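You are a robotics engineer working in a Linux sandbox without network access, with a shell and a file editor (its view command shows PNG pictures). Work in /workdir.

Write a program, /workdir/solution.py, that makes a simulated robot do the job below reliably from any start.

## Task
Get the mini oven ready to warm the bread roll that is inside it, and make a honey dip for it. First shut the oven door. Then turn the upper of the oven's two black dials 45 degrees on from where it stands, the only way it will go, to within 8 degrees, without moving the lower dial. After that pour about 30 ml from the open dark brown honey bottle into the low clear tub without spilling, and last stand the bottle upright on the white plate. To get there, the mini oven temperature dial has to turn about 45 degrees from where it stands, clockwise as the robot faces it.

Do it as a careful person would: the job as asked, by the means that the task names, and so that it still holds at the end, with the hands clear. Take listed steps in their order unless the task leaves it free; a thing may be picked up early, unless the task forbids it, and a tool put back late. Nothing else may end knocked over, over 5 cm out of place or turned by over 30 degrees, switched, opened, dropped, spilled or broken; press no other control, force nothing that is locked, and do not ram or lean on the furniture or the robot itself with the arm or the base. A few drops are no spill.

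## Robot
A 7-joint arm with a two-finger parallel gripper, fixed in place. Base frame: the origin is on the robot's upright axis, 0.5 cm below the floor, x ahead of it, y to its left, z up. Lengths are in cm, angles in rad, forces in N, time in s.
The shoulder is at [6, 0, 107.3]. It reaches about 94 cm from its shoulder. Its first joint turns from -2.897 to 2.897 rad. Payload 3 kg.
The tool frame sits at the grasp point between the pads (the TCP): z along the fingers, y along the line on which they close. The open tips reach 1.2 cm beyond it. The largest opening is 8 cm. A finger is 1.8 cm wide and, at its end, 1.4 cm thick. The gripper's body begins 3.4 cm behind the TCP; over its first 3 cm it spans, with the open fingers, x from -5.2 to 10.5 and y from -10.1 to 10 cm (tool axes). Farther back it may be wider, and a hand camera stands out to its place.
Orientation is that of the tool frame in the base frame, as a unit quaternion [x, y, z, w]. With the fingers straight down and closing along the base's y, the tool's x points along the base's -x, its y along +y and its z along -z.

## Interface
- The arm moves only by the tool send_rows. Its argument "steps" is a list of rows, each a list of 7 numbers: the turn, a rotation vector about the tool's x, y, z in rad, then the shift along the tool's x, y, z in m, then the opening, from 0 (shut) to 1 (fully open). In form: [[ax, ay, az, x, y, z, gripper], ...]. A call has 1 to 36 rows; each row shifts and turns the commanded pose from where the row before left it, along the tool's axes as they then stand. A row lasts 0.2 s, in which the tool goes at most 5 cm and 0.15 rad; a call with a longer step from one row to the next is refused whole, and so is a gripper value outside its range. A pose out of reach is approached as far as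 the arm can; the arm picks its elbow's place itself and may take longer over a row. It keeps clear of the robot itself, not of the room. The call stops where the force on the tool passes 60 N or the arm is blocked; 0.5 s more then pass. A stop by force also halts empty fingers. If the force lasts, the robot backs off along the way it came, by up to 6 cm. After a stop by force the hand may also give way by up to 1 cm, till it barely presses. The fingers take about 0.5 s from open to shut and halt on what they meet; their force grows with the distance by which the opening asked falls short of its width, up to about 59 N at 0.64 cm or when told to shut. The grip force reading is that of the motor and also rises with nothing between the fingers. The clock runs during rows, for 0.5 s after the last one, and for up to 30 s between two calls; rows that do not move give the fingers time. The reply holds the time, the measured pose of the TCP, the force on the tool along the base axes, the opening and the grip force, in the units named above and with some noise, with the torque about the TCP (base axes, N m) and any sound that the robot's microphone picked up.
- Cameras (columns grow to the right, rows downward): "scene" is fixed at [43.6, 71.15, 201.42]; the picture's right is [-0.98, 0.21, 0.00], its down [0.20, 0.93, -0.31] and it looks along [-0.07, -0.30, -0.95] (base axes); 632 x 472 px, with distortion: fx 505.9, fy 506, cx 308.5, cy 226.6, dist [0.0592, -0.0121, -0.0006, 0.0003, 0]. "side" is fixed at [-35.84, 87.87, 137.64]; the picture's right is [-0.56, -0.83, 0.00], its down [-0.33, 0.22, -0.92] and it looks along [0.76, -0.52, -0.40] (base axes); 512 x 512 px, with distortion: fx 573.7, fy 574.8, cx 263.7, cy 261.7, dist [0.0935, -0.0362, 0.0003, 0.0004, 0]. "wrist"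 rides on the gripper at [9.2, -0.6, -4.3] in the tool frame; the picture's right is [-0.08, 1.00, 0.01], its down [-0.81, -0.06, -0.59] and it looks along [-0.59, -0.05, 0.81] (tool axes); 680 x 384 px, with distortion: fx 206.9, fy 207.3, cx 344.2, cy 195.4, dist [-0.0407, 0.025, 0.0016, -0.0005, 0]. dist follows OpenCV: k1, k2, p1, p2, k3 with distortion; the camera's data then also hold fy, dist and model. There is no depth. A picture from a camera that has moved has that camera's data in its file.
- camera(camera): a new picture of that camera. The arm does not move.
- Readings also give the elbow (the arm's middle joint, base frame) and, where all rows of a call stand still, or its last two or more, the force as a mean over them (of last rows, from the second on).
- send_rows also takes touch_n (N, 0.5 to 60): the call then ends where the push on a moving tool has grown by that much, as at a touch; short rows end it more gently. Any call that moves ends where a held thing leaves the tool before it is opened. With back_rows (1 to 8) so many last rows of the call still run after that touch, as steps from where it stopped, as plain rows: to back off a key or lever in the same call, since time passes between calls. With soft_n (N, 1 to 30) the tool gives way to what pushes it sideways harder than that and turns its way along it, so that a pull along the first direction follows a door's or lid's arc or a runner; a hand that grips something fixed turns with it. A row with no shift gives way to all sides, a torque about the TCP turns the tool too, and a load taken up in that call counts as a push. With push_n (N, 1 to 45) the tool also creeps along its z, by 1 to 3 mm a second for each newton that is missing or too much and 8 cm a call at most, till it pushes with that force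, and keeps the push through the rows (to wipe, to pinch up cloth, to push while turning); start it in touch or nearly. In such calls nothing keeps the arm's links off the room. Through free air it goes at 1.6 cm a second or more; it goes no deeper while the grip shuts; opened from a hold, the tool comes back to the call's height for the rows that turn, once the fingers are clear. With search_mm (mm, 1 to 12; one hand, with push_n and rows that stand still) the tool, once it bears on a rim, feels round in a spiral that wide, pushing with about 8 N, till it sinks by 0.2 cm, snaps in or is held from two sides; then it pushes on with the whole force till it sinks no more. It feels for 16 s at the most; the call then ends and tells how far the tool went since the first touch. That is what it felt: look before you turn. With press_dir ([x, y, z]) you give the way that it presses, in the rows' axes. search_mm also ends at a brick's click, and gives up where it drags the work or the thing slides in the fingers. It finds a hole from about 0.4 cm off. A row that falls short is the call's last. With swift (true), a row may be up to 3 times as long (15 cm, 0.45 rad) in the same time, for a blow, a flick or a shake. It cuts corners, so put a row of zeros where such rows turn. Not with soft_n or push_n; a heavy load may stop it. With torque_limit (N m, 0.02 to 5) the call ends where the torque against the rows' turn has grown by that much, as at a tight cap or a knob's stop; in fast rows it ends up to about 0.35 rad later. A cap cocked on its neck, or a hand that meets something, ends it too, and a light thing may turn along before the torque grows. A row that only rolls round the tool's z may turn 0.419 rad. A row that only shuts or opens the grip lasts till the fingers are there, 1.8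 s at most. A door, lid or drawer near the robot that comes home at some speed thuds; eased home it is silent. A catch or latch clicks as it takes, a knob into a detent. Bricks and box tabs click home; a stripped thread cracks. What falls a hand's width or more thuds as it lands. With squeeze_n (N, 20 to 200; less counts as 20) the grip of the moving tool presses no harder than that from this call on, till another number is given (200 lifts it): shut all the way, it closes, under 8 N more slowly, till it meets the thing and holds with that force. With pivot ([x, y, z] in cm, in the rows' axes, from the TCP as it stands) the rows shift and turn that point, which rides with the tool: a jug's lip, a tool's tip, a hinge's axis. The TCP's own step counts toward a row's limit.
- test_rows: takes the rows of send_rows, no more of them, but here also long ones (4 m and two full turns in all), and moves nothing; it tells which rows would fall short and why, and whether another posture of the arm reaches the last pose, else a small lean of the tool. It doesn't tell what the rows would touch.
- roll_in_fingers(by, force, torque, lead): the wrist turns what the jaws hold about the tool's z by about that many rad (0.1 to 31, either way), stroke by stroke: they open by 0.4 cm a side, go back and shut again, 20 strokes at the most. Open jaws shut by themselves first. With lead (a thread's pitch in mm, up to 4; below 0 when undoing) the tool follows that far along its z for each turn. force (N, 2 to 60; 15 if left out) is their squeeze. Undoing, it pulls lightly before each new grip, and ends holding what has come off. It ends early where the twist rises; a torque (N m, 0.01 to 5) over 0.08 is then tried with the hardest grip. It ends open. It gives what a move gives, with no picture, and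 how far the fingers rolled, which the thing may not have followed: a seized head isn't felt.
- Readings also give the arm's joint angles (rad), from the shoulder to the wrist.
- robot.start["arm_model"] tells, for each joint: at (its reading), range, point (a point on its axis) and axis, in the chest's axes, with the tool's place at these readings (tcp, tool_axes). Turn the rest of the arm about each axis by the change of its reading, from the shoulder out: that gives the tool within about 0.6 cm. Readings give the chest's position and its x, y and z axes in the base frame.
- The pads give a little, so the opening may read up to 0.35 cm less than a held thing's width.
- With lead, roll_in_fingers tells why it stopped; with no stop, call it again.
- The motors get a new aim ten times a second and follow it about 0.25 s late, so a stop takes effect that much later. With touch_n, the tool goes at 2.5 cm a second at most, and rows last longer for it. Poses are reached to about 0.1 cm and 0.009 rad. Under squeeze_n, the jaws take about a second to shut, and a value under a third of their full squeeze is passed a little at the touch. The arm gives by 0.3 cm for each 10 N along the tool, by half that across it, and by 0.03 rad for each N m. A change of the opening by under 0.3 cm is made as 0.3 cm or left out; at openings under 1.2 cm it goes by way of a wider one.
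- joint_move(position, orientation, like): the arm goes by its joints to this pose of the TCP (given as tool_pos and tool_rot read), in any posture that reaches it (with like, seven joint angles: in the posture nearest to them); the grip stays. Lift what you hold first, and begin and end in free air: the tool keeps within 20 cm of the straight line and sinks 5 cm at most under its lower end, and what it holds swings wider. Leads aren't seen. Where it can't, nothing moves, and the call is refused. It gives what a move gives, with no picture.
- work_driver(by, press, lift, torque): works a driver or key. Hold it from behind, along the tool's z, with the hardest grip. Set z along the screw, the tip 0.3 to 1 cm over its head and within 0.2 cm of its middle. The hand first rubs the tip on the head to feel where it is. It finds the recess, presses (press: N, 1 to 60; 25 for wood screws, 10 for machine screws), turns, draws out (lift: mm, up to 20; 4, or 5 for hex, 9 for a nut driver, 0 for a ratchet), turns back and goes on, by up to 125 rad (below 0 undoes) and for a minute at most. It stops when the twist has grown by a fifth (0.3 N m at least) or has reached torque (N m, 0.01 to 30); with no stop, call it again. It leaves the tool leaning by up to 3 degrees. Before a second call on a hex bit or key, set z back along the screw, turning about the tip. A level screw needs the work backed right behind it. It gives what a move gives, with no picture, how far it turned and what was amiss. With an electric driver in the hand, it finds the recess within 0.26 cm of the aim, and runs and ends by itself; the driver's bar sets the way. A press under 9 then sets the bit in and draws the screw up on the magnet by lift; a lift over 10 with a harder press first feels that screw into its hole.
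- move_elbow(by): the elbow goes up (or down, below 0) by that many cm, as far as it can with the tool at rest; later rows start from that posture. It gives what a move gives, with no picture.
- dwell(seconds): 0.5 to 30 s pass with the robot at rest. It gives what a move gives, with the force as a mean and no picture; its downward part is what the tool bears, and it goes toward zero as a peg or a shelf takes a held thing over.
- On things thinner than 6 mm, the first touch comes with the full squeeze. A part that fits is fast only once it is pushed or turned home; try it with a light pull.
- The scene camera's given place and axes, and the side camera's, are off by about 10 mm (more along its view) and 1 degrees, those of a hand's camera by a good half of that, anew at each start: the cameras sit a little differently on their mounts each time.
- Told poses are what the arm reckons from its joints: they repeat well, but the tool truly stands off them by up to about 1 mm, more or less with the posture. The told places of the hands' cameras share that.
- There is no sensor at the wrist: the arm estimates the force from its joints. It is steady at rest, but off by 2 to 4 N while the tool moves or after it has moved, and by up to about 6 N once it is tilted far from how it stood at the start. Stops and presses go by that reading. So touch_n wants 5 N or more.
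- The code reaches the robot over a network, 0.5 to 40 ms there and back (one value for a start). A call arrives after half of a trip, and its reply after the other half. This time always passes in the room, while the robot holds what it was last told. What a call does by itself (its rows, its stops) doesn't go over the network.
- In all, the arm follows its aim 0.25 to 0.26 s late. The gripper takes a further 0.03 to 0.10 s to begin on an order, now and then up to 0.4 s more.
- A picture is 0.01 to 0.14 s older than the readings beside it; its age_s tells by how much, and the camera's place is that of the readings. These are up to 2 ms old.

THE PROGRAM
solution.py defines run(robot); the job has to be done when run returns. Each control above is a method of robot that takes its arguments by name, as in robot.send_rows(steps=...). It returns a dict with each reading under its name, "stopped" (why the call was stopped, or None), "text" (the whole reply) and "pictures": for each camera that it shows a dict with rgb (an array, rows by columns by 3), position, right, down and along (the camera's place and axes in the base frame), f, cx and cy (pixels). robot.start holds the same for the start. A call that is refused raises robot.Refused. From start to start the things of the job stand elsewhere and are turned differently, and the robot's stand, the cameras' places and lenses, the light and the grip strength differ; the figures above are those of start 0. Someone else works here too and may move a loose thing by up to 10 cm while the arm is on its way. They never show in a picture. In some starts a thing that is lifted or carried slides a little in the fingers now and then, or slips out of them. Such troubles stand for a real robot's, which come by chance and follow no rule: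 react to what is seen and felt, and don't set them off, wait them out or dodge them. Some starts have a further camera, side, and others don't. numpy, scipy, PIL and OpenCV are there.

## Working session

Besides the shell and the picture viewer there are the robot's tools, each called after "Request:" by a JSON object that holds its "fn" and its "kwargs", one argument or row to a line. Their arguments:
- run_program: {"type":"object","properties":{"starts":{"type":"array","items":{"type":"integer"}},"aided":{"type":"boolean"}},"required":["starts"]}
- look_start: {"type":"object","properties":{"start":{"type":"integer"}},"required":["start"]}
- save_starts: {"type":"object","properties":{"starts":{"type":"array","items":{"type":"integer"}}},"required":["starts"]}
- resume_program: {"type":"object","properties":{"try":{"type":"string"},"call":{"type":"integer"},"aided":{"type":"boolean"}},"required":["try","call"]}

Start 0 reads:
time: 0.0
tool_pos: [32.68, 27.12, 131.23]
tool_rot: [0.001, 1.0, -0.001, -0.001]
force: [0.0, 0.0, 0.0]
moment: [0.0, 0.0, 0.0]
width: 7.99
grip_force: 0.1
joint angles: [0.684, -0.499, 0.075, 1.943, 0.037, 1.698, 0.756]
elbow: [-0.49, -4.51, 139.0]
chest position: [-0.0, 0.0, 107.29]
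chest axes: [[1.0, 0.0, 0.0], [0.0, 1.0, 0.0], [0.0, 0.0, 1.0]]
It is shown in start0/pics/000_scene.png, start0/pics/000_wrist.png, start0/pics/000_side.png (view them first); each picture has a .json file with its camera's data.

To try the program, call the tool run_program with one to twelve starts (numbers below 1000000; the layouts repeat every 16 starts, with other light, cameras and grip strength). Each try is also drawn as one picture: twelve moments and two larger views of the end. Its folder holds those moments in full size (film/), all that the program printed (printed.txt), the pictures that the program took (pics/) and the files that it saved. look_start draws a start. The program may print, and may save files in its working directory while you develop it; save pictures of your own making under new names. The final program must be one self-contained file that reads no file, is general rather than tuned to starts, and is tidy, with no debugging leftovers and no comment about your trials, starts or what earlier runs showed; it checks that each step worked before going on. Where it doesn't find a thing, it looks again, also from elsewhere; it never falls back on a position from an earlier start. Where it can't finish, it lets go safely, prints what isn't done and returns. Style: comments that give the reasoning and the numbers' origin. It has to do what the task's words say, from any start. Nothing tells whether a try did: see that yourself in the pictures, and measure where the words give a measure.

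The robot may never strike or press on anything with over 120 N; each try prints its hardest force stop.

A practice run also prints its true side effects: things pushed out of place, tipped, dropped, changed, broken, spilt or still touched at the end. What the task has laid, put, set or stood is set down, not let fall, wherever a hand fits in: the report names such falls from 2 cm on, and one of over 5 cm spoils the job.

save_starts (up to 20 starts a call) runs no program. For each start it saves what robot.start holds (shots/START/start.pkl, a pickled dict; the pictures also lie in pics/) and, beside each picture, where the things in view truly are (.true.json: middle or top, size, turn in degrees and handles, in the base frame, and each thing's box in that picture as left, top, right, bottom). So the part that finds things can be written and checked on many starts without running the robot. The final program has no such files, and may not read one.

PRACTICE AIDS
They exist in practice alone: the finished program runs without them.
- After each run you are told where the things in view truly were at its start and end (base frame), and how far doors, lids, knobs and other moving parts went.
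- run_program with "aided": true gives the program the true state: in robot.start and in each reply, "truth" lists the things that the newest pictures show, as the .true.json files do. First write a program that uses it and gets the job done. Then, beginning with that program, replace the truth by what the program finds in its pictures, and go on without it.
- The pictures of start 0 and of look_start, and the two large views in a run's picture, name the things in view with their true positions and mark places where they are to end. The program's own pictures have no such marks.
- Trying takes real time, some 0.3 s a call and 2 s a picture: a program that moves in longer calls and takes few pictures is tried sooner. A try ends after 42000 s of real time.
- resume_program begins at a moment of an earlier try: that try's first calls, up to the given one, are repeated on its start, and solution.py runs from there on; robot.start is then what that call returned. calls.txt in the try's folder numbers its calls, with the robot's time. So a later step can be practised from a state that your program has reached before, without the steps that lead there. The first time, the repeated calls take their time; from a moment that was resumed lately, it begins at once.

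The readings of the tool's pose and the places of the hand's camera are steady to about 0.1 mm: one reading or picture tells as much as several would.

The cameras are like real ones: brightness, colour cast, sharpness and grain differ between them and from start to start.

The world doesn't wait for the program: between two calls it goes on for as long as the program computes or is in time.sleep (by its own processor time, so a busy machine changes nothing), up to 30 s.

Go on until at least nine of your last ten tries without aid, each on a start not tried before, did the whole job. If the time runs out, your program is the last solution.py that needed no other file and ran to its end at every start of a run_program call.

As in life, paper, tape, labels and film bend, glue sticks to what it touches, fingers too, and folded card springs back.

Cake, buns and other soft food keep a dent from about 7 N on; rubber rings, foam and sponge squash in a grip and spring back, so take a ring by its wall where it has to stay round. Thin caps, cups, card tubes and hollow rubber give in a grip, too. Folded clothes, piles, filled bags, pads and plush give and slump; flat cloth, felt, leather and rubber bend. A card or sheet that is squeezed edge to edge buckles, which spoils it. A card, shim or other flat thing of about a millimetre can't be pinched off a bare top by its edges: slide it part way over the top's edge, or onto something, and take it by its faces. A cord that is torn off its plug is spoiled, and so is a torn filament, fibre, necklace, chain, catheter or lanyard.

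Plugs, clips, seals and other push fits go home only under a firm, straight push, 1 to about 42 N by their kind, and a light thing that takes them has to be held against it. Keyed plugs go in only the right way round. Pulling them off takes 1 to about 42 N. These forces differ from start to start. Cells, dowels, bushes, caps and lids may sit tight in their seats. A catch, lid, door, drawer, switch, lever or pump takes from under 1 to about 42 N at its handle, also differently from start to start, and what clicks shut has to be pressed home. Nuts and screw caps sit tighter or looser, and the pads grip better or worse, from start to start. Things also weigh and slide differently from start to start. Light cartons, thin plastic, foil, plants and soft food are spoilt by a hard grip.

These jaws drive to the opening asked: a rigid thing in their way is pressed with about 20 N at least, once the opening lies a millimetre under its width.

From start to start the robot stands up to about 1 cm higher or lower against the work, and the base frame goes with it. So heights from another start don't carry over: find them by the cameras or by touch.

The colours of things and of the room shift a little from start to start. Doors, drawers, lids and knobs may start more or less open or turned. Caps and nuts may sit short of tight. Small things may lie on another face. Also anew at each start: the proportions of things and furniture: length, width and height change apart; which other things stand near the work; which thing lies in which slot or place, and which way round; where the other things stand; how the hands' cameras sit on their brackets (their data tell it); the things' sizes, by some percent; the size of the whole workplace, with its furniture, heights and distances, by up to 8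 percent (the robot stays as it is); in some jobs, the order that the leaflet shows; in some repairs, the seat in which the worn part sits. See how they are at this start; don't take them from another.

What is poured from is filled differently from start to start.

```bash
cd /workdir && ls -laR . | head -50 && cat start0/pics/*.json; nproc; free -g; python3 -c "import cv2, scipy, numpy, sys; print(cv2.__version__, scipy.__version__, numpy.__version__, sys.version)"; pip list 2>/dev/null
```

```text
.:
total 16
drwxr-xr-x  4 agent agent 4096 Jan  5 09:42 .
drwxr-xr-x 22 root  root  4096 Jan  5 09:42 ..
drwxr-xr-x  2 agent agent 4096 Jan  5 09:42 pics
drwxr-xr-x  3 agent agent 4096 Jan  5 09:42 start0

./pics:
total 8
drwxr-xr-x 2 agent agent 4096 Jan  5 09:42 .
drwxr-xr-x 4 agent agent 4096 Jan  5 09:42 ..

./start0:
total 12
drwxr-xr-x 3 agent agent 4096 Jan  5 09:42 .
drwxr-xr-x 4 agent agent 4096 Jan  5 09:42 ..
drwxr-xr-x 2 agent agent 4096 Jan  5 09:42 pics

./start0/pics:
total 1132
drwxr-xr-x 2 agent agent   4096 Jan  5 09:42 .
drwxr-xr-x 3 agent agent   4096 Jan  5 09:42 ..
-rw-r--r-- 1 agent agent    273 Jan  1  1970 000_scene.json
-rw-r--r-- 1 agent agent 400495 Jan  1  1970 000_scene.png
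-rw-r--r-- 1 agent agent    274 Jan  1  1970 000_side.json
-rw-r--r-- 1 agent agent 357611 Jan  1  1970 000_side.png
-rw-r--r-- 1 agent agent    274 Jan  1  1970 000_wrist.json
-rw-r--r-- 1 agent agent 374554 Jan  1  1970 000_wrist.png
{"position": [43.6, 71.15, 201.42], "right": [-0.9767, 0.2145, 0.0], "down": [0.204, 0.9287, -0.3097], "along": [-0.0664, -0.3025, -0.9508], "f": 505.9, "cx": 308.5, "cy": 226.6, "fy": 506.0, "dist": [0.0592, -0.0121, -0.0006, 0.0003, 0], "model": "radial", "age_s": 0.081}{"position": [-35.84, 87.87, 137.64], "right": [-0.564, -0.8258, 0.0], "down": [-0.3286, 0.2244, -0.9174], "along": [0.7576, -0.5174, -0.398], "f": 573.7, "cx": 263.7, "cy": 261.7, "fy": 574.8, "dist": [0.0935, -0.0362, 0.0003, 0.0004, 0], "model": "radial", "age_s": 0.091}{"position": [23.4, 26.56, 135.57], "right": [0.0842, 0.9965, -0.0079], "down": [0.8066, -0.0635, 0.5876], "along": [0.585, -0.0558, -0.8092], "f": 206.9, "cx": 344.2, "cy": 195.4, "fy": 207.3, "dist": [-0.0407, 0.025, 0.0016, -0.0005, 0], "model": "radial", "age_s": 0.022}2
               total        used        free      shared  buff/cache   available
Mem:               3           0           3           0           0           3
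Swap:              0           0           0
4.12.0 1.16.1 2.3.5 3.13.15 (main, Aug  5 2026, 12:25:43) [GCC 15.3.0]
```

View /workdir/start0/pics/000_scene.png

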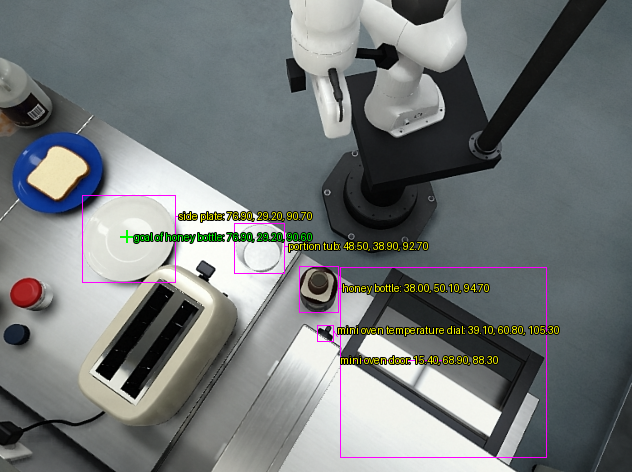

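View /workdir/start0/pics/000_wrist.png

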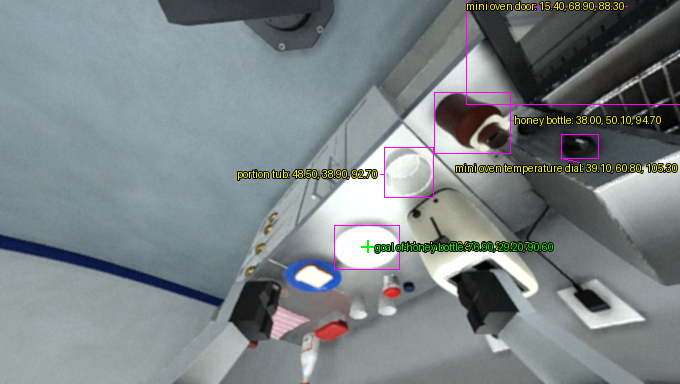

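View /workdir/start0/pics/000_side.png

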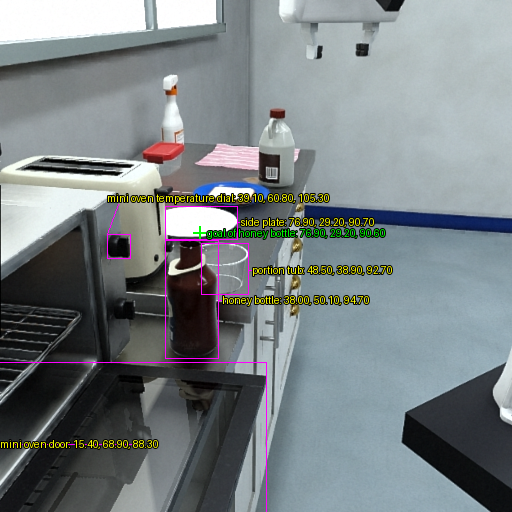

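Request:
{"fn": "save_starts", "kwargs": {
  "starts": [0,1,2,3,4,5,6,7,8,9,10,11,12,13,14,15,16,17,18,19]
}}

```text
shots/0: start.pkl, pics/000_scene.true.json, pics/000_wrist.true.json, pics/000_side.true.json
shots/1: start.pkl, pics/000_scene.true.json, pics/000_wrist.true.json, pics/000_side.true.json
shots/2: start.pkl, pics/000_scene.true.json, pics/000_wrist.true.json, pics/000_side.true.json
shots/3: start.pkl, pics/000_scene.true.json, pics/000_wrist.true.json, pics/000_side.true.json
shots/4: start.pkl, pics/000_scene.true.json, pics/000_wrist.true.json, pics/000_side.true.json
shots/5: start.pkl, pics/000_scene.true.json, pics/000_wrist.true.json, pics/000_side.true.json
shots/6: start.pkl, pics/000_scene.true.json, pics/000_wrist.true.json, pics/000_side.true.json
shots/7: start.pkl, pics/000_scene.true.json, pics/000_wrist.true.json, pics/000_side.true.json
shots/8: start.pkl, pics/000_scene.true.json, pics/000_wrist.true.json, pics/000_side.true.json
shots/9: start.pkl, pics/000_scene.true.json, pics/000_wrist.true.json, pics/000_side.true.json
shots/10: start.pkl, pics/000_scene.true.json, pics/000_wrist.true.json, pics/000_side.true.json
shots/11: start.pkl, pics/000_scene.true.json, pics/000_wrist.true.json, pics/000_side.true.json
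shots/12: start.pkl, pics/000_scene.true.json, pics/000_wrist.true.json, pics/000_side.true.json
shots/13: start.pkl, pics/000_scene.true.json, pics/000_wrist.true.json, pics/000_side.true.json
shots/14: start.pkl, pics/000_scene.true.json, pics/000_wrist.true.json, pics/000_side.true.json
shots/15: start.pkl, pics/000_scene.true.json, pics/000_wrist.true.json, pics/000_side.true.json
shots/16: start.pkl, pics/000_scene.true.json, pics/000_wrist.true.json, pics/000_side.true.json
shots/17: start.pkl, pics/000_scene.true.json, pics/000_wrist.true.json, pics/000_side.true.json
shots/18: start.pkl, pics/000_scene.true.json, pics/000_wrist.true.json, pics/000_side.true.json
shots/19: start.pkl, pics/000_scene.true.json, pics/000_wrist.true.json, pics/000_side.true.json
```

```bash
cd /workdir && ls -R shots/0; cat shots/0/pics/*.true.json; python3 -c "
import pickle
d=pickle.load(open('shots/0/start.pkl','rb'))
for k,v in d.items():
    if k=='pictures':
        for c,p in v.items(): print(c,{a:(b if a!='rgb' else b.shape) for a,b in p.items()})
    else: print(k,v)
"
```

```text
shots/0:
pics
start.pkl

shots/0/pics:
000_scene.json
000_scene.png
000_scene.true.json
000_side.json
000_side.png
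000_side.true.json
000_wrist.json
000_wrist.png
000_wrist.true.json
{"time_s": 0.0, "things": [{"name": "mini oven door", "centre": [15.4, 68.9, 88.3], "handles": [[8.2, 62.1, 84.1]], "moves": "turns", "axis": [0.71, -0.7, 0.0], "pivot": [26.9, 74.9, 87.9], "now": 88.0, "shut_open": [0.0, 88.0], "box": [340, 267, 546, 457]}, {"name": "mini oven temperature dial", "centre": [39.1, 60.8, 105.3], "handles": [[39.3, 61.0, 105.3]], "moves": "turns", "axis": [0.7, 0.71, 0.0], "pivot": [39.9, 61.6, 105.3], "now": 0.0, "shut_open": [0.0, 270.0], "box": [317, 325, 333, 341]}, {"name": "honey bottle", "centre": [38.0, 50.1, 94.7], "size": [8.0, 7.8, 18.1], "yaw": 160.0, "tilt": 0, "foot_top_z": [85.6, 103.7], "box": [299, 266, 338, 312]}, {"name": "portion tub", "centre": [48.5, 38.9, 92.7], "size": [10.3, 10.0, 6.2], "yaw": -37.0, "tilt": 0, "foot_top_z": [89.6, 95.8], "box": [234, 223, 284, 273]}, {"name": "side plate", "centre": [76.9, 29.2, 90.7], "size": [20.5, 20.2, 2.1], "yaw": 52.0, "tilt": 0, "foot_top_z": [89.6, 91.7], "box": [82, 195, 175, 282]}]}{"time_s": 0.0, "things": [{"name": "mini oven door", "centre": [15.4, 68.9, 88.3], "handles": [[8.2, 62.1, 84.1]], "moves": "turns", "axis": [0.71, -0.7, 0.0], "pivot": [26.9, 74.9, 87.9], "now": 88.0, "shut_open": [0.0, 88.0], "box": [-3, 362, 266, 530]}, {"name": "mini oven temperature dial", "centre": [39.1, 60.8, 105.3], "handles": [[39.3, 61.0, 105.3]], "moves": "turns", "axis": [0.7, 0.71, 0.0], "pivot": [39.9, 61.6, 105.3], "now": 0.0, "shut_open": [0.0, 270.0], "box": [107, 234, 130, 258]}, {"name": "honey bottle", "centre": [38.0, 50.1, 94.7], "size": [8.0, 7.8, 18.1], "yaw": 160.0, "tilt": 0, "foot_top_z": [85.6, 103.7], "box": [165, 240, 218, 358]}, {"name": "portion tub", "centre": [48.5, 38.9, 92.7], "size": [10.3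, 10.0, 6.2], "yaw": -37.0, "tilt": 0, "foot_top_z": [89.6, 95.8], "box": [201, 243, 248, 294]}, {"name": "side plate", "centre": [76.9, 29.2, 90.7], "size": [20.5, 20.2, 2.1], "yaw": 52.0, "tilt": 0, "foot_top_z": [89.6, 91.7], "box": [165, 206, 237, 239]}]}{"time_s": 0.0, "things": [{"name": "mini oven door", "centre": [15.4, 68.9, 88.3], "handles": [[8.2, 62.1, 84.1]], "moves": "turns", "axis": [0.71, -0.7, 0.0], "pivot": [26.9, 74.9, 87.9], "now": 88.0, "shut_open": [0.0, 88.0], "box": [466, -360, 1178, 104]}, {"name": "mini oven temperature dial", "centre": [39.1, 60.8, 105.3], "handles": [[39.3, 61.0, 105.3]], "moves": "turns", "axis": [0.7, 0.71, 0.0], "pivot": [39.9, 61.6, 105.3], "now": 0.0, "shut_open": [0.0, 270.0], "box": [561, 134, 598, 158]}, {"name": "honey bottle", "centre": [38.0, 50.1, 94.7], "size": [8.0, 7.8, 18.1], "yaw": 160.0, "tilt": 0, "foot_top_z": [85.6, 103.7], "box": [434, 92, 510, 153]}, {"name": "portion tub", "centre": [48.5, 38.9, 92.7], "size": [10.3, 10.0, 6.2], "yaw": -37.0, "tilt": 0, "foot_top_z": [89.6, 95.8], "box": [384, 147, 433, 197]}, {"name": "side plate", "centre": [76.9, 29.2, 90.7], "size": [20.5, 20.2, 2.1], "yaw": 52.0, "tilt": 0, "foot_top_z": [89.6, 91.7], "box": [334, 225, 399, 269]}]}stopped None
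text time: 0.0
tool_pos: [32.68, 27.12, 131.23]
tool_rot: [0.001, 1.0, -0.001, -0.001]
force: [0.0, 0.0, 0.0]
moment: [0.0, 0.0, 0.0]
width: 7.99
grip_force: 0.1
joint angles: [0.684, -0.499, 0.075, 1.943, 0.037, 1.698, 0.756]
elbow: [-0.49, -4.51, 139.0]
chest position: [-0.0, 0.0, 107.29]
chest axes: [[1.0, 0.0, 0.0], [0.0, 1.0, 0.0], [0.0, 0.0, 1.0]]
time 0.0
tool_pos [32.68, 27.12, 131.23]
tool_rot [0.001, 1.0, -0.001, -0.001]
force [0.0, 0.0, 0.0]
moment [0.0, 0.0, 0.0]
width 7.99
grip_force 0.1
joint angles [0.684, -0.499, 0.075, 1.943, 0.037, 1.698, 0.756]
elbow [-0.49, -4.51, 139.0]
chest position [-0.0, 0.0, 107.29]
chest axes [[1.0, 0.0, 0.0], [0.0, 1.0, 0.0], [0.0, 0.0, 1.0]]
scene {'position': array([ 43.6 ,  71.15, 201.42]), 'right': array([-0.9767,  0.2145,  0.    ]), 'down': array([ 0.204 ,  0.9287, -0.3097]), 'along': array([-0.0664, -0.3025, -0.9508]), 'f': 505.9, 'cx': 308.5, 'cy': 226.6, 'fy': 506.0, 'dist': array([ 0.0592, -0.0121, -0.0006,  0.0003,  0.    ]), 'model': 'radial', 'age_s': 0.081, 'rgb': (472, 632, 3)}
wrist {'position': array([ 23.4 ,  26.56, 135.57]), 'right': array([ 0.0842,  0.9965, -0.0079]), 'down': array([ 0.8066, -0.0635,  0.5876]), 'along': array([ 0.585 , -0.0558, -0.8092]), 'f': 206.9, 'cx': 344.2, 'cy': 195.4, 'fy': 207.3, 'dist': array([-0.0407,  0.025 ,  0.0016, -0.0005,  0.    ]), 'model': 'radial', 'age_s': 0.022, 'rgb': (384, 680, 3)}
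side {'position': array([-35.84,  87.87, 137.64]), 'right': array([-0.564 , -0.8258,  0.    ]), 'down': array([-0.3286,  0.2244, -0.9174]), 'along': array([ 0.7576, -0.5174, -0.398 ]), 'f': 573.7, 'cx': 263.7, 'cy': 261.7, 'fy': 574.8, 'dist': array([ 0.0935, -0.0362,  0.0003,  0.0004,  0.    ]), 'model': 'radial', 'age_s': 0.091, 'rgb': (512, 512, 3)}
arm_model {'at': [0.68365, -0.49864, 0.07592, 1.94308, 0.03665, 1.69733, 0.75608], 'range': [[-2.86234, 2.86234], [-1.72788, 1.72788], [-2.86234, 2.86234], [0.10472, 3.03687], [-2.86234, 2.86234], [-0.57596, 3.12414], [-3.64774, 2.07694]], 'point': [[6.0, 0.0, 0.0], [6.0, 0.0, 0.0], [-5.72, -9.54, 27.75], [-0.51, -4.5, 31.69], [26.28, 21.12, 44.66], [26.28, 21.12, 44.66], [32.68, 27.14, 33.94]], 'axis': [[0.0, 0.0, 1.0], [-0.6316, 0.7753, 0.0], [-0.3708, -0.302, 0.8782], [-0.6814, 0.731, -0.0363], [0.7227, 0.6798, 0.1248], [-0.6852, 0.7284, 0.0001], [-0.0012, -0.0009, -1.0]], 'slides': [False, False, False, False, False, False, False], 'tcp': [32.67, 27.13, 23.94], 'tool_axes': [[-1.0, 0.0013, 0.0012], [0.0013, 1.0, -0.0009], [-0.0012, -0.0009, -1.0]]}
```

```bash
cd /workdir && mkdir -p dev viz && cat > dev/mont.py <<'E'
import sys,cv2,numpy as np
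def mont(ims,cols,out,scale=1,labels=None):
    ims=[cv2.resize(i,None,fx=scale,fy=scale,interpolation=cv2.INTER_AREA if scale<1 else cv2.INTER_CUBIC) for i in ims]
    h=max(i.shape[0] for i in ims);w=max(i.shape[1] for i in ims)
    rows=(len(ims)+cols-1)//cols
    M=np.zeros((rows*h,cols*w,3),np.uint8)
    for k,i in enumerate(ims):
        r,c=divmod(k,cols)
        M[r*h:r*h+i.shape[0],c*w:c*w+i.shape[1]]=i
        if labels: cv2.putText(M,str(labels[k]),(c*w+5,r*h+20),0,0.7,(0,255,255),2)
    cv2.imwrite(out,M)
if __name__=='__main__':
    out,cols,scale=sys.argv[1],int(sys.argv[2]),float(sys.argv[3])
    fs=sys.argv[4:]
    mont([cv2.imread(f) for f in fs],cols,out,scale,[f.replace('pics/','').replace('shots/','').replace('tries/','')[-28:-4] for f in fs])
E
python3 dev/mont.py viz/sc_a.png 3 1 shots/{0,1,2,3,4,5}/pics/000_scene.png
python3 dev/mont.py viz/sc_b.png 3 1 shots/{6,7,8,9,10,11}/pics/000_scene.png
python3 dev/mont.py viz/sc_c.png 3 1 shots/{12,13,14,15,16,17}/pics/000_scene.png
```

```text
(no output)
```

View /workdir/viz/sc_a.png

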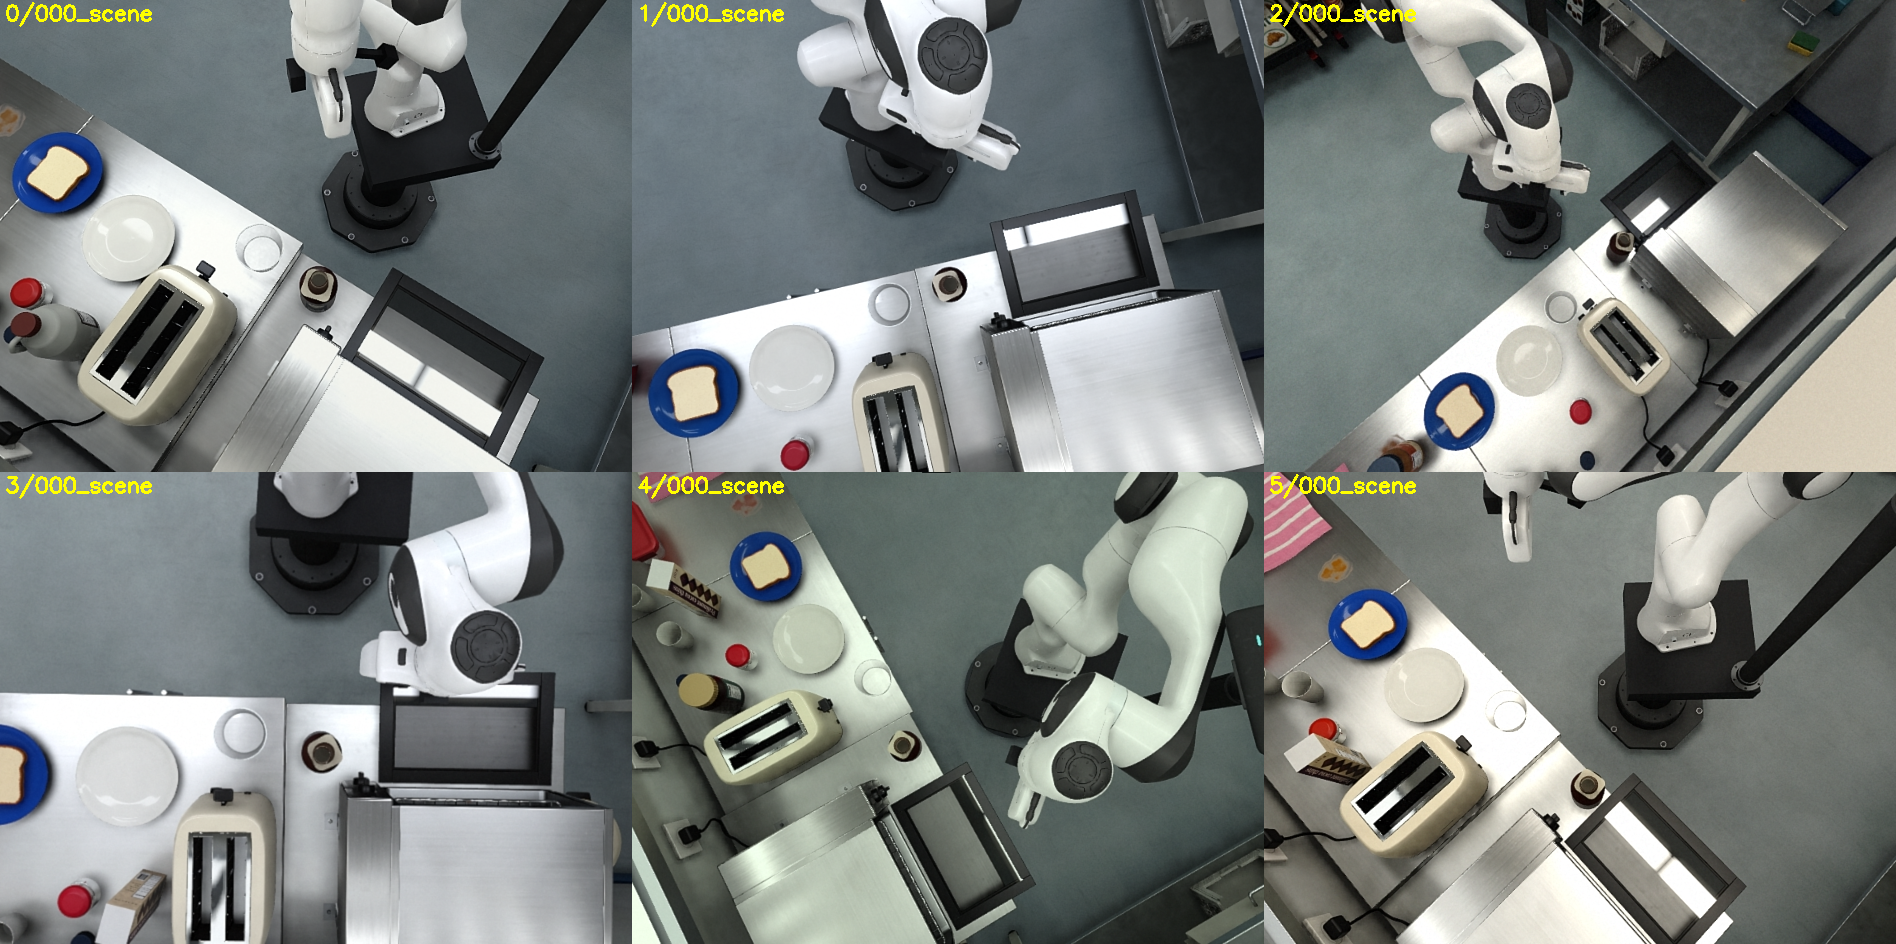

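View /workdir/viz/sc_b.png

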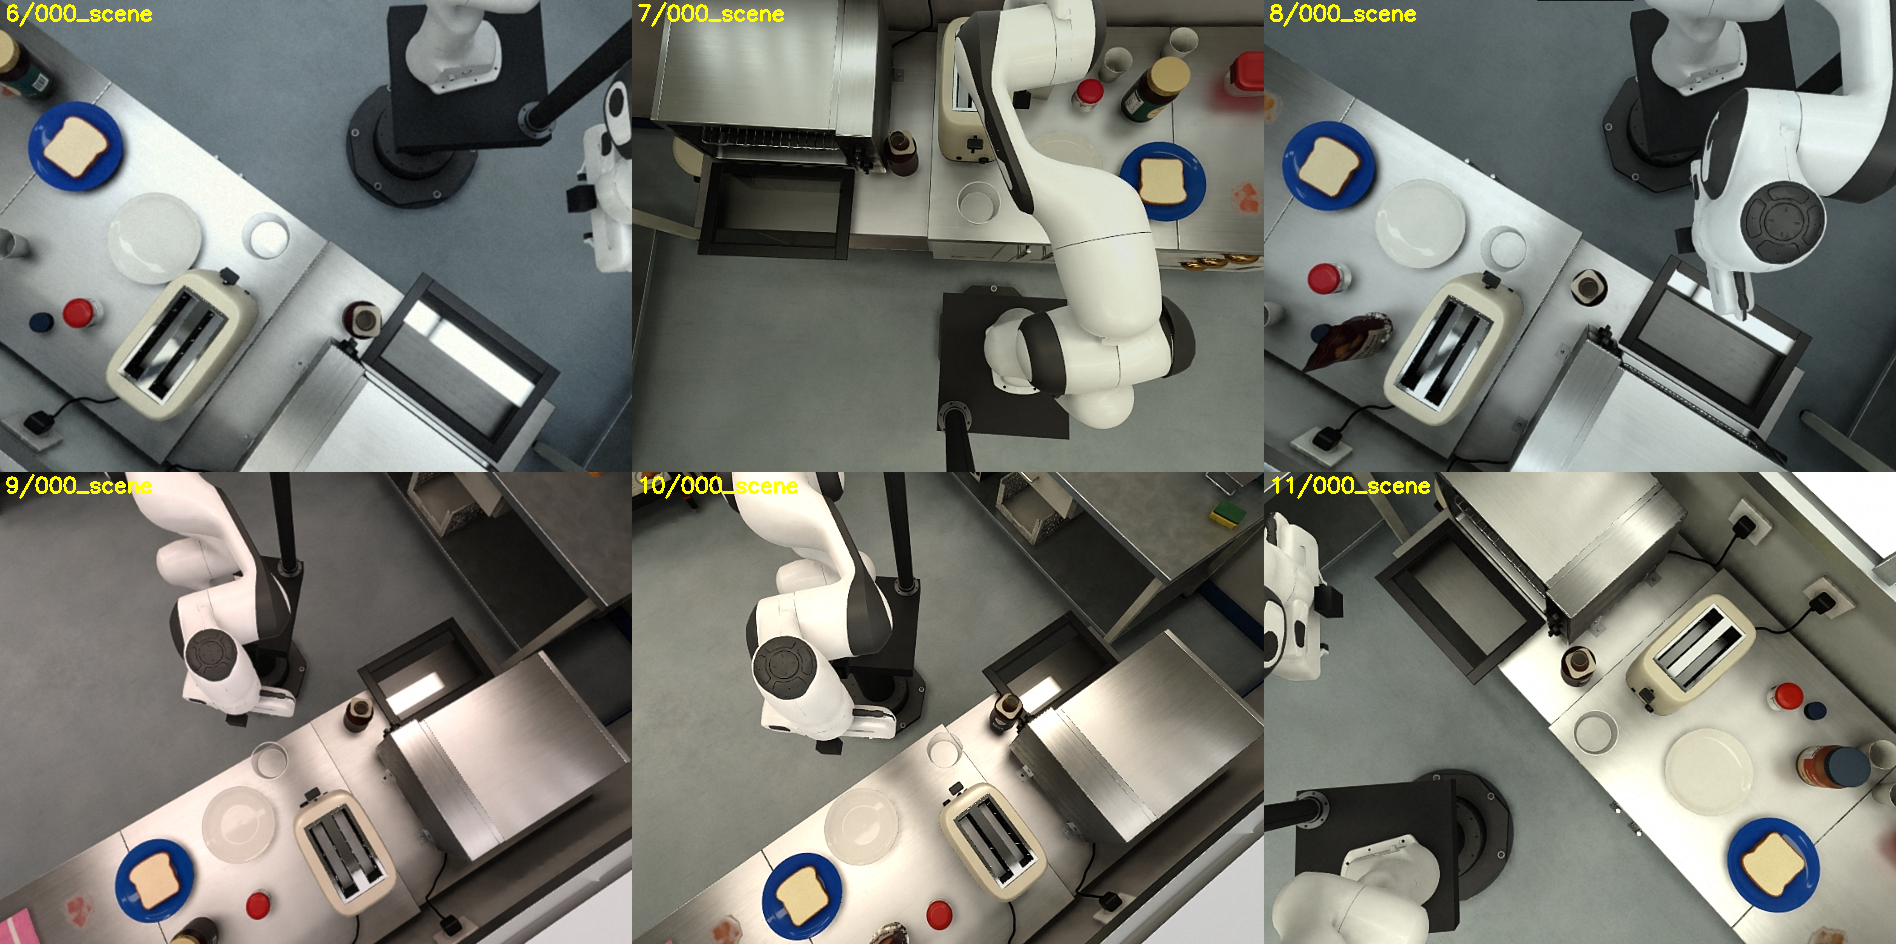

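View /workdir/viz/sc_c.png

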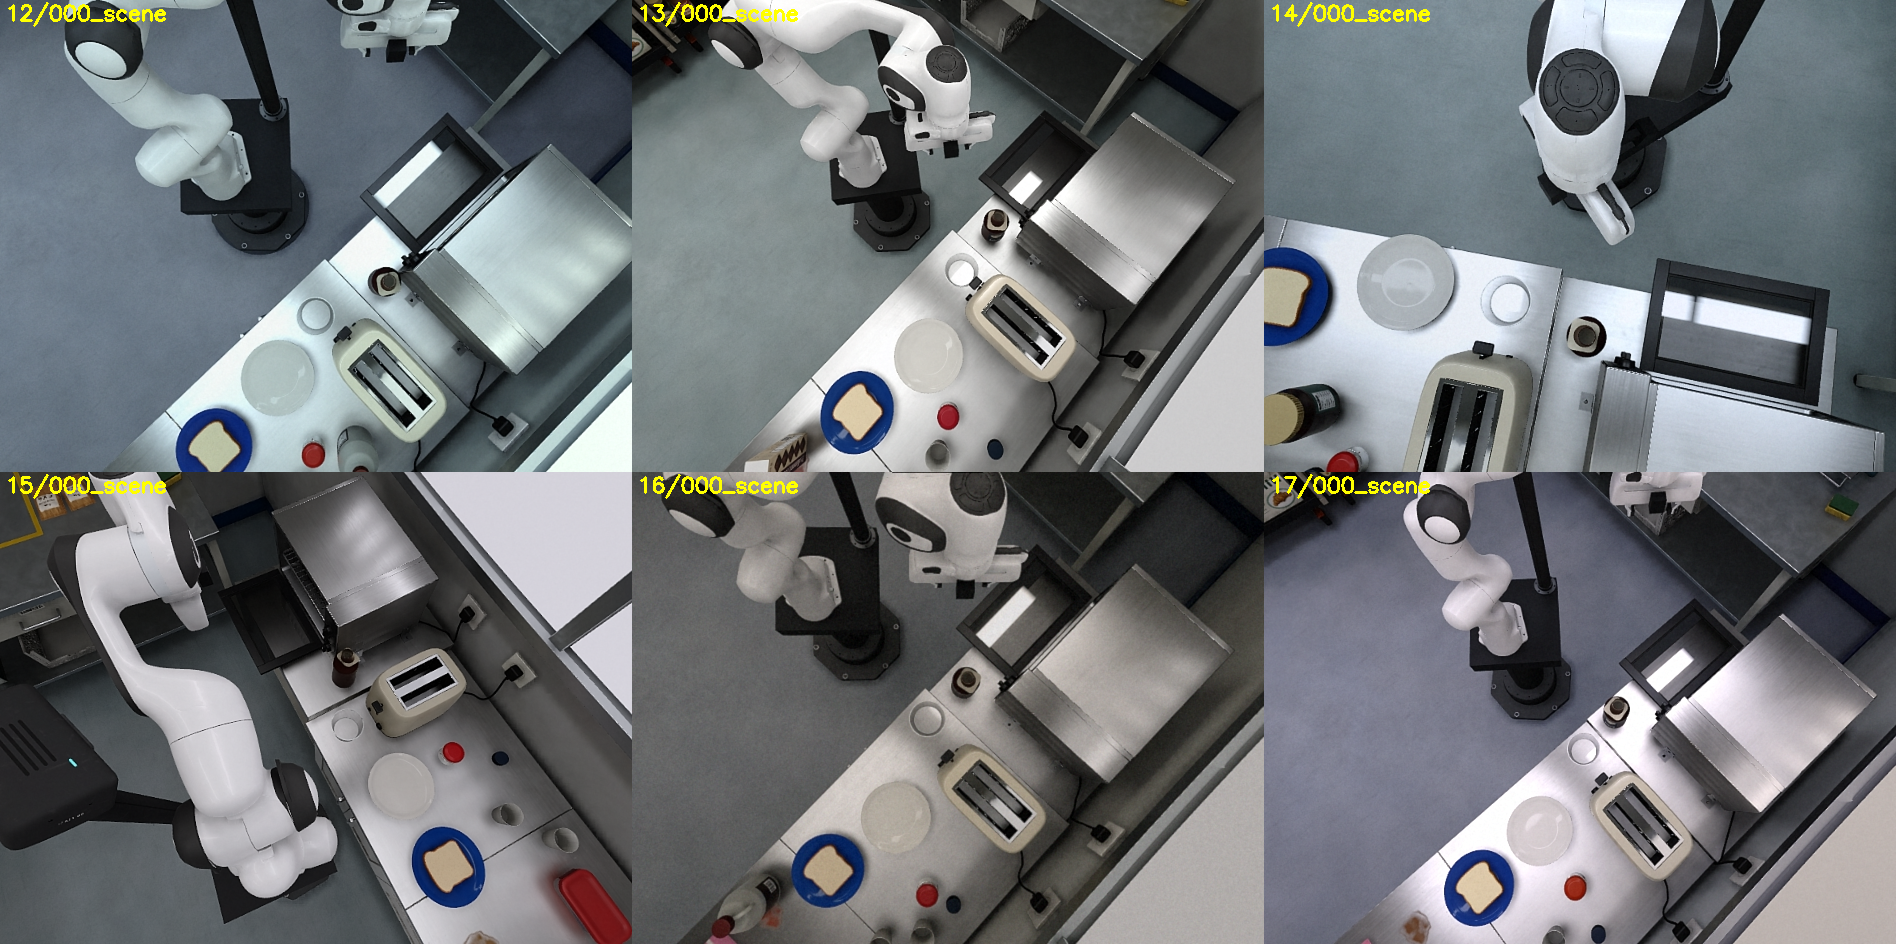

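```bash
cd /workdir && cat > dev/tab.py <<'E'
import json,pickle,numpy as np,glob,sys,os
np.set_printoptions(precision=1,suppress=True,linewidth=200)
def truth(s):
    T={}
    for f in glob.glob(f'/workdir/shots/{s}/pics/*.true.json'):
        for t in json.load(open(f))['things']: T[t['name']]=t
    return T
if __name__=='__main__':
  for s in sorted(int(x) for x in os.listdir('shots')):
    T=truth(s); d=pickle.load(open(f'shots/{s}/start.pkl','rb'))
    D=T['mini oven door'];K=T['mini oven temperature dial']
    u=np.array(D['axis']);u/=np.linalg.norm(u);v=np.cross([0,0,1],u);R=np.array([u,v,[0,0,1]])
    o=np.array(D['pivot'])
    L=lambda p:R@(np.array(p)-o)
    print(s,'yaw %.1f'%np.degrees(np.arctan2(v[1],v[0])),'piv',o,'now',D['now'],D['shut_open'],'sh',L([6,0,107.3]),'c',L(D['centre']),'h',L(D['handles'][0]),'dial',L(K['centre']),L(K['pivot']),K['now'],list(d['pictures']),d['tool_pos'],d['chest position'])
    for n in ['honey bottle','portion tub','side plate']:
        if n in T: print('      ',n,L(T[n]['centre']),T[n]['size'],T[n]['foot_top_z'],T[n]['yaw'],end='')
    print([n for n in T if n not in ['honey bottle','portion tub','side plate','mini oven door','mini oven temperature dial']])
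E
python3 dev/tab.py
python3 dev/mont.py viz/sd_a.png 4 0.95 shots/{0,1,2,3,4,5,6,7}/pics/000_side.png
python3 dev/mont.py viz/sd_b.png 4 0.95 shots/{8,9,10,11,12,13,14,15}/pics/000_side.png
python3 dev/mont.py viz/wr_a.png 3 0.95 shots/{0,1,2,3,4,5,6,7,8}/pics/000_wrist.png
```

```text
0 yaw 45.4 piv [26.9 74.9 87.9] now 88.0 [0.0, 88.0] sh [ 37.7 -68.   19.4] c [ -4.  -12.3   0.4] h [ -4.3 -22.2  -3.8] dial [18.6 -1.5 17.4] [18.6 -0.3 17.4] 0.0 ['scene', 'wrist', 'side'] [32.68, 27.12, 131.23] [-0.0, 0.0, 107.29]
       honey bottle [25.3 -9.9  6.8] [8.0, 7.8, 18.1] [85.6, 103.7] 160.0       portion tub [ 40.7 -10.5   4.8] [10.3, 10.0, 6.2] [89.6, 95.8] -37.0       side plate [67.7  2.6  2.8] [20.5, 20.2, 2.1] [89.6, 91.7] 52.0[]
1 yaw 38.1 piv [35.6 67.3 91.9] now 88.0 [0.0, 88.0] sh [ 34.7 -64.8  15.4] c [ -3.8 -12.1   0.4] h [ -4.2 -21.7  -3.6] dial [18.2 -1.4 17. ] [18.2 -0.4 17. ] 0.0 ['scene', 'wrist', 'side'] [24.19, 28.72, 136.1] [0.01, 0.01, 107.29]
       honey bottle [ 26.9 -11.3   6.6] [7.8, 7.6, 17.7] [89.7, 107.4] 57.0       portion tub [ 41.5 -10.   -1.5] [10.0, 9.8, 6.0] [87.3, 93.4] 34.0       side plate [67.4 -0.9 -3.6] [20.0, 19.7, 2.0] [87.3, 89.3] 119.0[]
2 yaw 51.9 piv [18.1 69.4 85.6] now 88.0 [0.0, 88.0] sh [ 33.3 -62.1  21.7] c [ -3.8 -12.1   0.4] h [ -4.1 -21.8  -3.7] dial [18.2 -1.5 17. ] [18.2 -0.3 17. ] -0.0 ['scene', 'wrist', 'side'] [31.86, 28.88, 127.56] [0.01, -0.0, 107.31]
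       honey bottle [21.9 -5.7  6.6] [7.8, 7.6, 17.7] [83.4, 101.1] -167.0       portion tub [49.  -3.5  4.7] [10.0, 9.8, 6.0] [87.3, 93.4] -119.0       side plate [66.2  1.6  2.7] [20.0, 19.7, 2.0] [87.3, 89.3] -150.0['mini oven timer dial']
3 yaw 2.9 piv [70.1 31.  86.2] now 88.0 [0.0, 88.0] sh [ 27.8 -65.6  21.1] c [ -3.8 -12.1   0.4] h [ -4.2 -21.7  -3.6] dial [18.2 -1.4 17.1] [18.1 -0.4 17.1] -0.0 ['scene', 'wrist', 'side'] [49.73, 18.35, 121.13] [-0.02, 0.02, 107.3]
       honey bottle [26.  -6.6  6.7] [7.8, 7.6, 17.7] [84.0, 101.7] -140.0       portion tub [ 41.7 -10.    4.8] [10.0, 9.8, 6.0] [88.0, 94.0] -86.0       side plate [64.1 -1.   2.8] [20.0, 19.7, 2.0] [88.0, 90.0] 81.0['mini oven timer dial']
4 yaw 50.3 piv [19.6 69.  92.1] now 88.0 [0.0, 88.0] sh [ 33.6 -61.8  15.2] c [ -4.  -12.1   0.5] h [ -4.3 -21.8  -3.6] dial [18.1 -1.4 17.1] [18.1 -0.3 17.1] -0.0 ['scene', 'wrist', 'side'] [6.38, 38.62, 127.53] [-0.01, -0.01, 107.29]
       honey bottle [ 25.  -11.3   6.7] [7.8, 7.6, 17.7] [89.9, 107.6] 92.0       portion tub [ 46.  -12.3  -2.1] [10.0, 9.8, 6.0] [87.0, 93.0] 115.0       side plate [65.3 -1.8 -4.1] [20.0, 19.7, 2.0] [87.0, 89.0] 137.0['mini oven timer dial']
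5 yaw 43.0 piv [24.9 70.8 85.1] now 88.0 [0.0, 88.0] sh [ 38.9 -62.1  22.2] c [ -3.8 -11.8   0.4] h [ -4.2 -21.2  -3.6] dial [17.7 -1.4 16.6] [17.7 -0.4 16.6] 0.0 ['scene', 'wrist', 'side'] [38.79, 9.28, 129.5] [0.0, 0.02, 107.29]
       honey bottle [ 17.8 -11.7   6.5] [7.6, 7.4, 17.3] [82.9, 100.2] -26.0       portion tub [ 44.6 -10.8   3.6] [9.8, 9.5, 5.9] [85.8, 91.7] 164.0       side plate [64.8 -1.   1.7] [19.5, 19.2, 2.0] [85.8, 87.7] 134.0[]
6 yaw 50.7 piv [18.  77.9 82.1] now 88.0 [0.0, 88.0] sh [ 40.  -67.9  25.2] c [ -3.8 -11.8   0.4] h [ -4.2 -21.1  -3.6] dial [17.7 -1.4 16.6] [17.7 -0.4 16.6] -0.0 ['scene', 'wrist', 'side'] [-4.25, 44.87, 119.51] [0.01, 0.0, 107.27]
       honey bottle [18.4 -6.7  6.4] [7.6, 7.4, 17.2] [79.9, 97.2] -88.0       portion tub [43.8 -8.7  4.6] [9.7, 9.5, 5.9] [83.8, 89.6] 57.0       side plate [62.9  5.2  2.6] [19.5, 19.2, 1.9] [83.8, 85.7] -150.0[]
7 yaw 0.6 piv [46.6 60.8 88.3] now 88.0 [0.0, 88.0] sh [ 60.4 -41.2  19. ] c [ -4.  -12.5   0.4] h [ -4.4 -22.4  -3.8] dial [18.7 -1.5 17.5] [18.7 -0.4 17.5] -0.0 ['scene', 'wrist', 'side'] [54.63, 10.7, 127.76] [-0.01, 0.01, 107.29]
       honey bottle [26.9  3.   6.8] [8.0, 7.8, 18.2] [86.0, 104.3] 27.0       portion tub [46.6 -9.5  4.9] [10.3, 10.0, 6.2] [90.1, 96.3] 91.0       side plate [67.6  0.9  2.8] [20.6, 20.3, 2.1] [90.1, 92.2] -79.0['toaster lever', 'toaster', 'glue box', 'toaster browning dial', 'toaster cancel button', 'toaster plug', 'mini oven plug', 'kitchen timer dial', 'kitchen timer', 'jar lid', 'toaster cord']
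8 yaw 51.1 piv [21.1 72.9 83.9] now 88.0 [0.0, 88.0] sh [ 34.1 -66.2  23.4] c [ -3.9 -11.7   0.4] h [ -4.3 -21.2  -3.6] dial [17.6 -1.4 16.6] [17.7 -0.4 16.6] -0.0 ['scene', 'wrist', 'side'] [18.1, 44.98, 127.5] [0.01, 0.01, 107.3]
       honey bottle [25.1 -7.6  6.4] [7.6, 7.4, 17.3] [81.7, 99.0] 42.0       portion tub [44.8 -5.5  4.6] [9.8, 9.5, 5.9] [85.5, 91.4] -16.0       side plate [63.8 -0.8  2.6] [19.5, 19.2, 2.0] [85.5, 87.5] 154.0['mini oven timer dial']
9 yaw 38.9 piv [33.2 71.4 85.6] now 88.0 [0.0, 88.0] sh [ 38.5 -66.   21.7] c [ -3.8 -12.1   0.5] h [ -4.2 -21.7  -3.6] dial [18.1 -1.4 17.1] [18.1 -0.4 17.1] 0.0 ['scene', 'wrist', 'side'] [48.7, 22.57, 122.87] [0.0, -0.01, 107.29]
       honey bottle [ 22.1 -10.2   6.7] [7.8, 7.6, 17.7] [83.4, 101.1] -80.0       portion tub [ 50.3 -11.3   4.8] [10.0, 9.8, 6.0] [87.4, 93.4] -23.0       side plate [65.7 -1.1  2.8] [20.0, 19.7, 2.0] [87.4, 89.4] 119.0['toaster browning dial', 'toaster cancel button', 'toaster lever', 'toaster']
10 yaw 39.7 piv [30.1 69.3 86.7] now 88.0 [0.0, 88.0] sh [ 37.9 -62.8  20.6] c [ -3.9 -12.    0.4] h [ -4.2 -21.5  -3.6] dial [17.9 -1.5 16.8] [17.9 -0.4 16.8] 0.0 ['scene', 'wrist', 'side'] [53.15, 15.17, 129.46] [0.01, -0.02, 107.3]
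       honey bottle [17.4 -8.   6.6] [7.7, 7.5, 17.4] [84.5, 102.0] 62.0       portion tub [37.9 -9.4  2.5] [9.8, 9.6, 5.9] [86.2, 92.2] -30.0       side plate [67.3 -6.5  0.5] [19.7, 19.4, 2.0] [86.2, 88.2] 46.0[]
11 yaw 38.9 piv [33.5 67.8 82.9] now 88.0 [0.0, 88.0] sh [ 35.5 -64.   24.4] c [ -3.7 -11.8   0.4] h [ -4.1 -21.1  -3.6] dial [17.6 -1.4 16.5] [17.7 -0.4 16.5] -0.0 ['scene', 'wrist', 'side'] [9.22, 47.22, 127.61] [-0.0, -0.0, 107.3]
       honey bottle [27.1 -2.7  6.4] [7.6, 7.4, 17.2] [80.7, 97.9] 32.0       portion tub [ 40.7 -10.2   4.6] [9.7, 9.5, 5.9] [84.5, 90.4] -153.0       side plate [64.   2.7  2.6] [19.4, 19.1, 1.9] [84.5, 86.5] -108.0[]
12 yaw 41.3 piv [24.6 68.5 86.5] now 88.0 [0.0, 88.0] sh [ 39.1 -59.2  20.8] c [ -3.8 -12.2   0.4] h [ -4.1 -21.8  -3.6] dial [18.2 -1.5 17.1] [18.2 -0.4 17.1] -0.0 ['scene', 'wrist', 'side'] [-4.89, 46.84, 124.49] [0.01, 0.01, 107.31]
       honey bottle [26.4 -1.2  6.7] [7.8, 7.6, 17.7] [84.3, 102.0] 111.0       portion tub [46.2 -7.5  3. ] [10.0, 9.8, 6.0] [86.4, 92.5] -105.0       side plate [65.2 -2.5  0.9] [20.0, 19.7, 2.0] [86.4, 88.4] -144.0[]
13 yaw 38.5 piv [31.8 68.5 87.5] now 88.0 [0.0, 88.0] sh [ 37.6 -62.8  19.8] c [ -3.9 -12.3   0.4] h [ -4.3 -22.1  -3.7] dial [18.4 -1.4 17.4] [18.5 -0.4 17.4] 0.0 ['scene', 'wrist', 'side'] [28.39, 31.79, 124.74] [0.0, 0.0, 107.29]
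       honey bottle [24.5 -7.7  6.8] [8.0, 7.8, 18.1] [85.2, 103.3] 87.0       portion tub [42.9 -5.7  4.8] [10.2, 9.9, 6.2] [89.3, 95.4] -66.0       side plate [67.2  3.6  2.8] [20.4, 20.1, 2.0] [89.3, 91.3] -37.0['mini oven timer dial']
14 yaw 47.0 piv [26.8 73.9 84.5] now 88.0 [0.0, 88.0] sh [ 35.2 -68.3  22.8] c [ -3.7 -11.9   0.4] h [ -4.  -21.4  -3.6] dial [17.8 -1.3 16.7] [17.8 -0.3 16.7] 0.0 ['scene', 'wrist', 'side'] [32.64, 35.89, 125.99] [0.01, 0.01, 107.31]
       honey bottle [25.5 -4.2  6.5] [7.6, 7.5, 17.3] [82.3, 99.7] 55.0       portion tub [42.1 -7.9  4.6] [9.8, 9.6, 5.9] [86.2, 92.1] 33.0       side plate [63.5 -8.2  2.6] [19.6, 19.3, 2.0] [86.2, 88.1] 60.0['mini oven timer dial']
15 yaw 6.3 piv [36.4 66.4 91.7] now 88.0 [0.0, 88.0] sh [ 62.6 -37.5  15.6] c [ -3.8 -11.9   0.4] h [ -4.2 -21.4  -3.6] dial [17.9 -1.4 16.7] [17.9 -0.4 16.7] -0.0 ['scene', 'wrist', 'side'] [7.47, 50.65, 134.78] [-0.01, -0.01, 107.31]
       honey bottle [26.1  0.6  6.5] [7.7, 7.5, 17.4] [89.5, 106.9] 119.0       portion tub [41.  -6.5 -2.8] [9.8, 9.6, 5.9] [85.9, 91.9] 140.0       side plate [64.1 -0.8 -4.8] [19.7, 19.4, 2.0] [85.9, 87.9] -175.0[]
16 yaw 45.4 piv [26.9 74.9 87.9] now 88.0 [0.0, 88.0] sh [ 37.7 -68.   19.4] c [ -4.  -12.3   0.4] h [ -4.3 -22.2  -3.8] dial [18.7 -1.4 17.4] [18.6 -0.3 17.4] -0.0 ['scene', 'wrist', 'side'] [23.58, 46.98, 132.04] [0.01, 0.0, 107.3]
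       honey bottle [25.3 -9.9  6.8] [8.0, 7.8, 18.1] [85.6, 103.7] 160.0       portion tub [ 40.8 -10.5   4.8] [10.3, 10.0, 6.2] [89.6, 95.8] -37.0       side plate [67.8  2.5  2.8] [20.5, 20.2, 2.1] [89.6, 91.7] 52.0['mini oven timer dial']
17 yaw 38.1 piv [35.6 67.3 91.9] now 88.0 [0.0, 88.0] sh [ 34.7 -64.8  15.4] c [ -3.8 -12.1   0.4] h [ -4.2 -21.7  -3.6] dial [18.2 -1.4 17. ] [18.2 -0.4 17. ] -0.0 ['scene', 'wrist', 'side'] [2.34, 48.45, 132.8] [-0.01, -0.0, 107.3]
       honey bottle [ 26.9 -11.3   6.6] [7.8, 7.6, 17.7] [89.7, 107.4] 57.0       portion tub [ 41.5 -10.   -1.5] [10.0, 9.8, 6.0] [87.3, 93.4] 34.0       side plate [67.4 -0.9 -3.6] [20.0, 19.7, 2.0] [87.3, 89.3] 119.0[]
18 yaw 51.9 piv [18.2 69.3 85.6] now 88.0 [0.0, 88.0] sh [ 33.2 -62.   21.7] c [ -4.  -12.1   0.4] h [ -4.3 -21.8  -3.7] dial [18.1 -1.4 17. ] [18.1 -0.4 17. ] -0.0 ['scene', 'wrist', 'side'] [35.14, 42.17, 125.23] [-0.01, 0.02, 107.29]
       honey bottle [21.7 -5.7  6.6] [7.8, 7.6, 17.7] [83.4, 101.1] -167.0       portion tub [48.9 -3.5  4.7] [10.0, 9.8, 6.0] [87.3, 93.4] -119.0       side plate [66.1  1.6  2.7] [20.0, 19.7, 2.0] [87.3, 89.3] -150.0['mini oven timer dial', 'toaster lever', 'toaster browning dial', 'toaster']
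19 yaw 2.9 piv [70.1 31.  86.2] now 88.0 [0.0, 88.0] sh [ 27.8 -65.6  21.1] c [ -3.8 -12.1   0.4] h [ -4.2 -21.7  -3.6] dial [18.2 -1.4 17.1] [18.1 -0.4 17.1] 0.0 ['scene', 'wrist', 'side'] [50.96, 2.08, 127.15] [-0.01, 0.01, 107.29]
       honey bottle [26.  -6.6  6.7] [7.8, 7.6, 17.7] [84.0, 101.7] -140.0       portion tub [ 41.7 -10.    4.8] [10.0, 9.8, 6.0] [88.0, 94.0] -86.0       side plate [64.1 -1.   2.8] [20.0, 19.7, 2.0] [88.0, 90.0] 81.0['mini oven timer dial']
```

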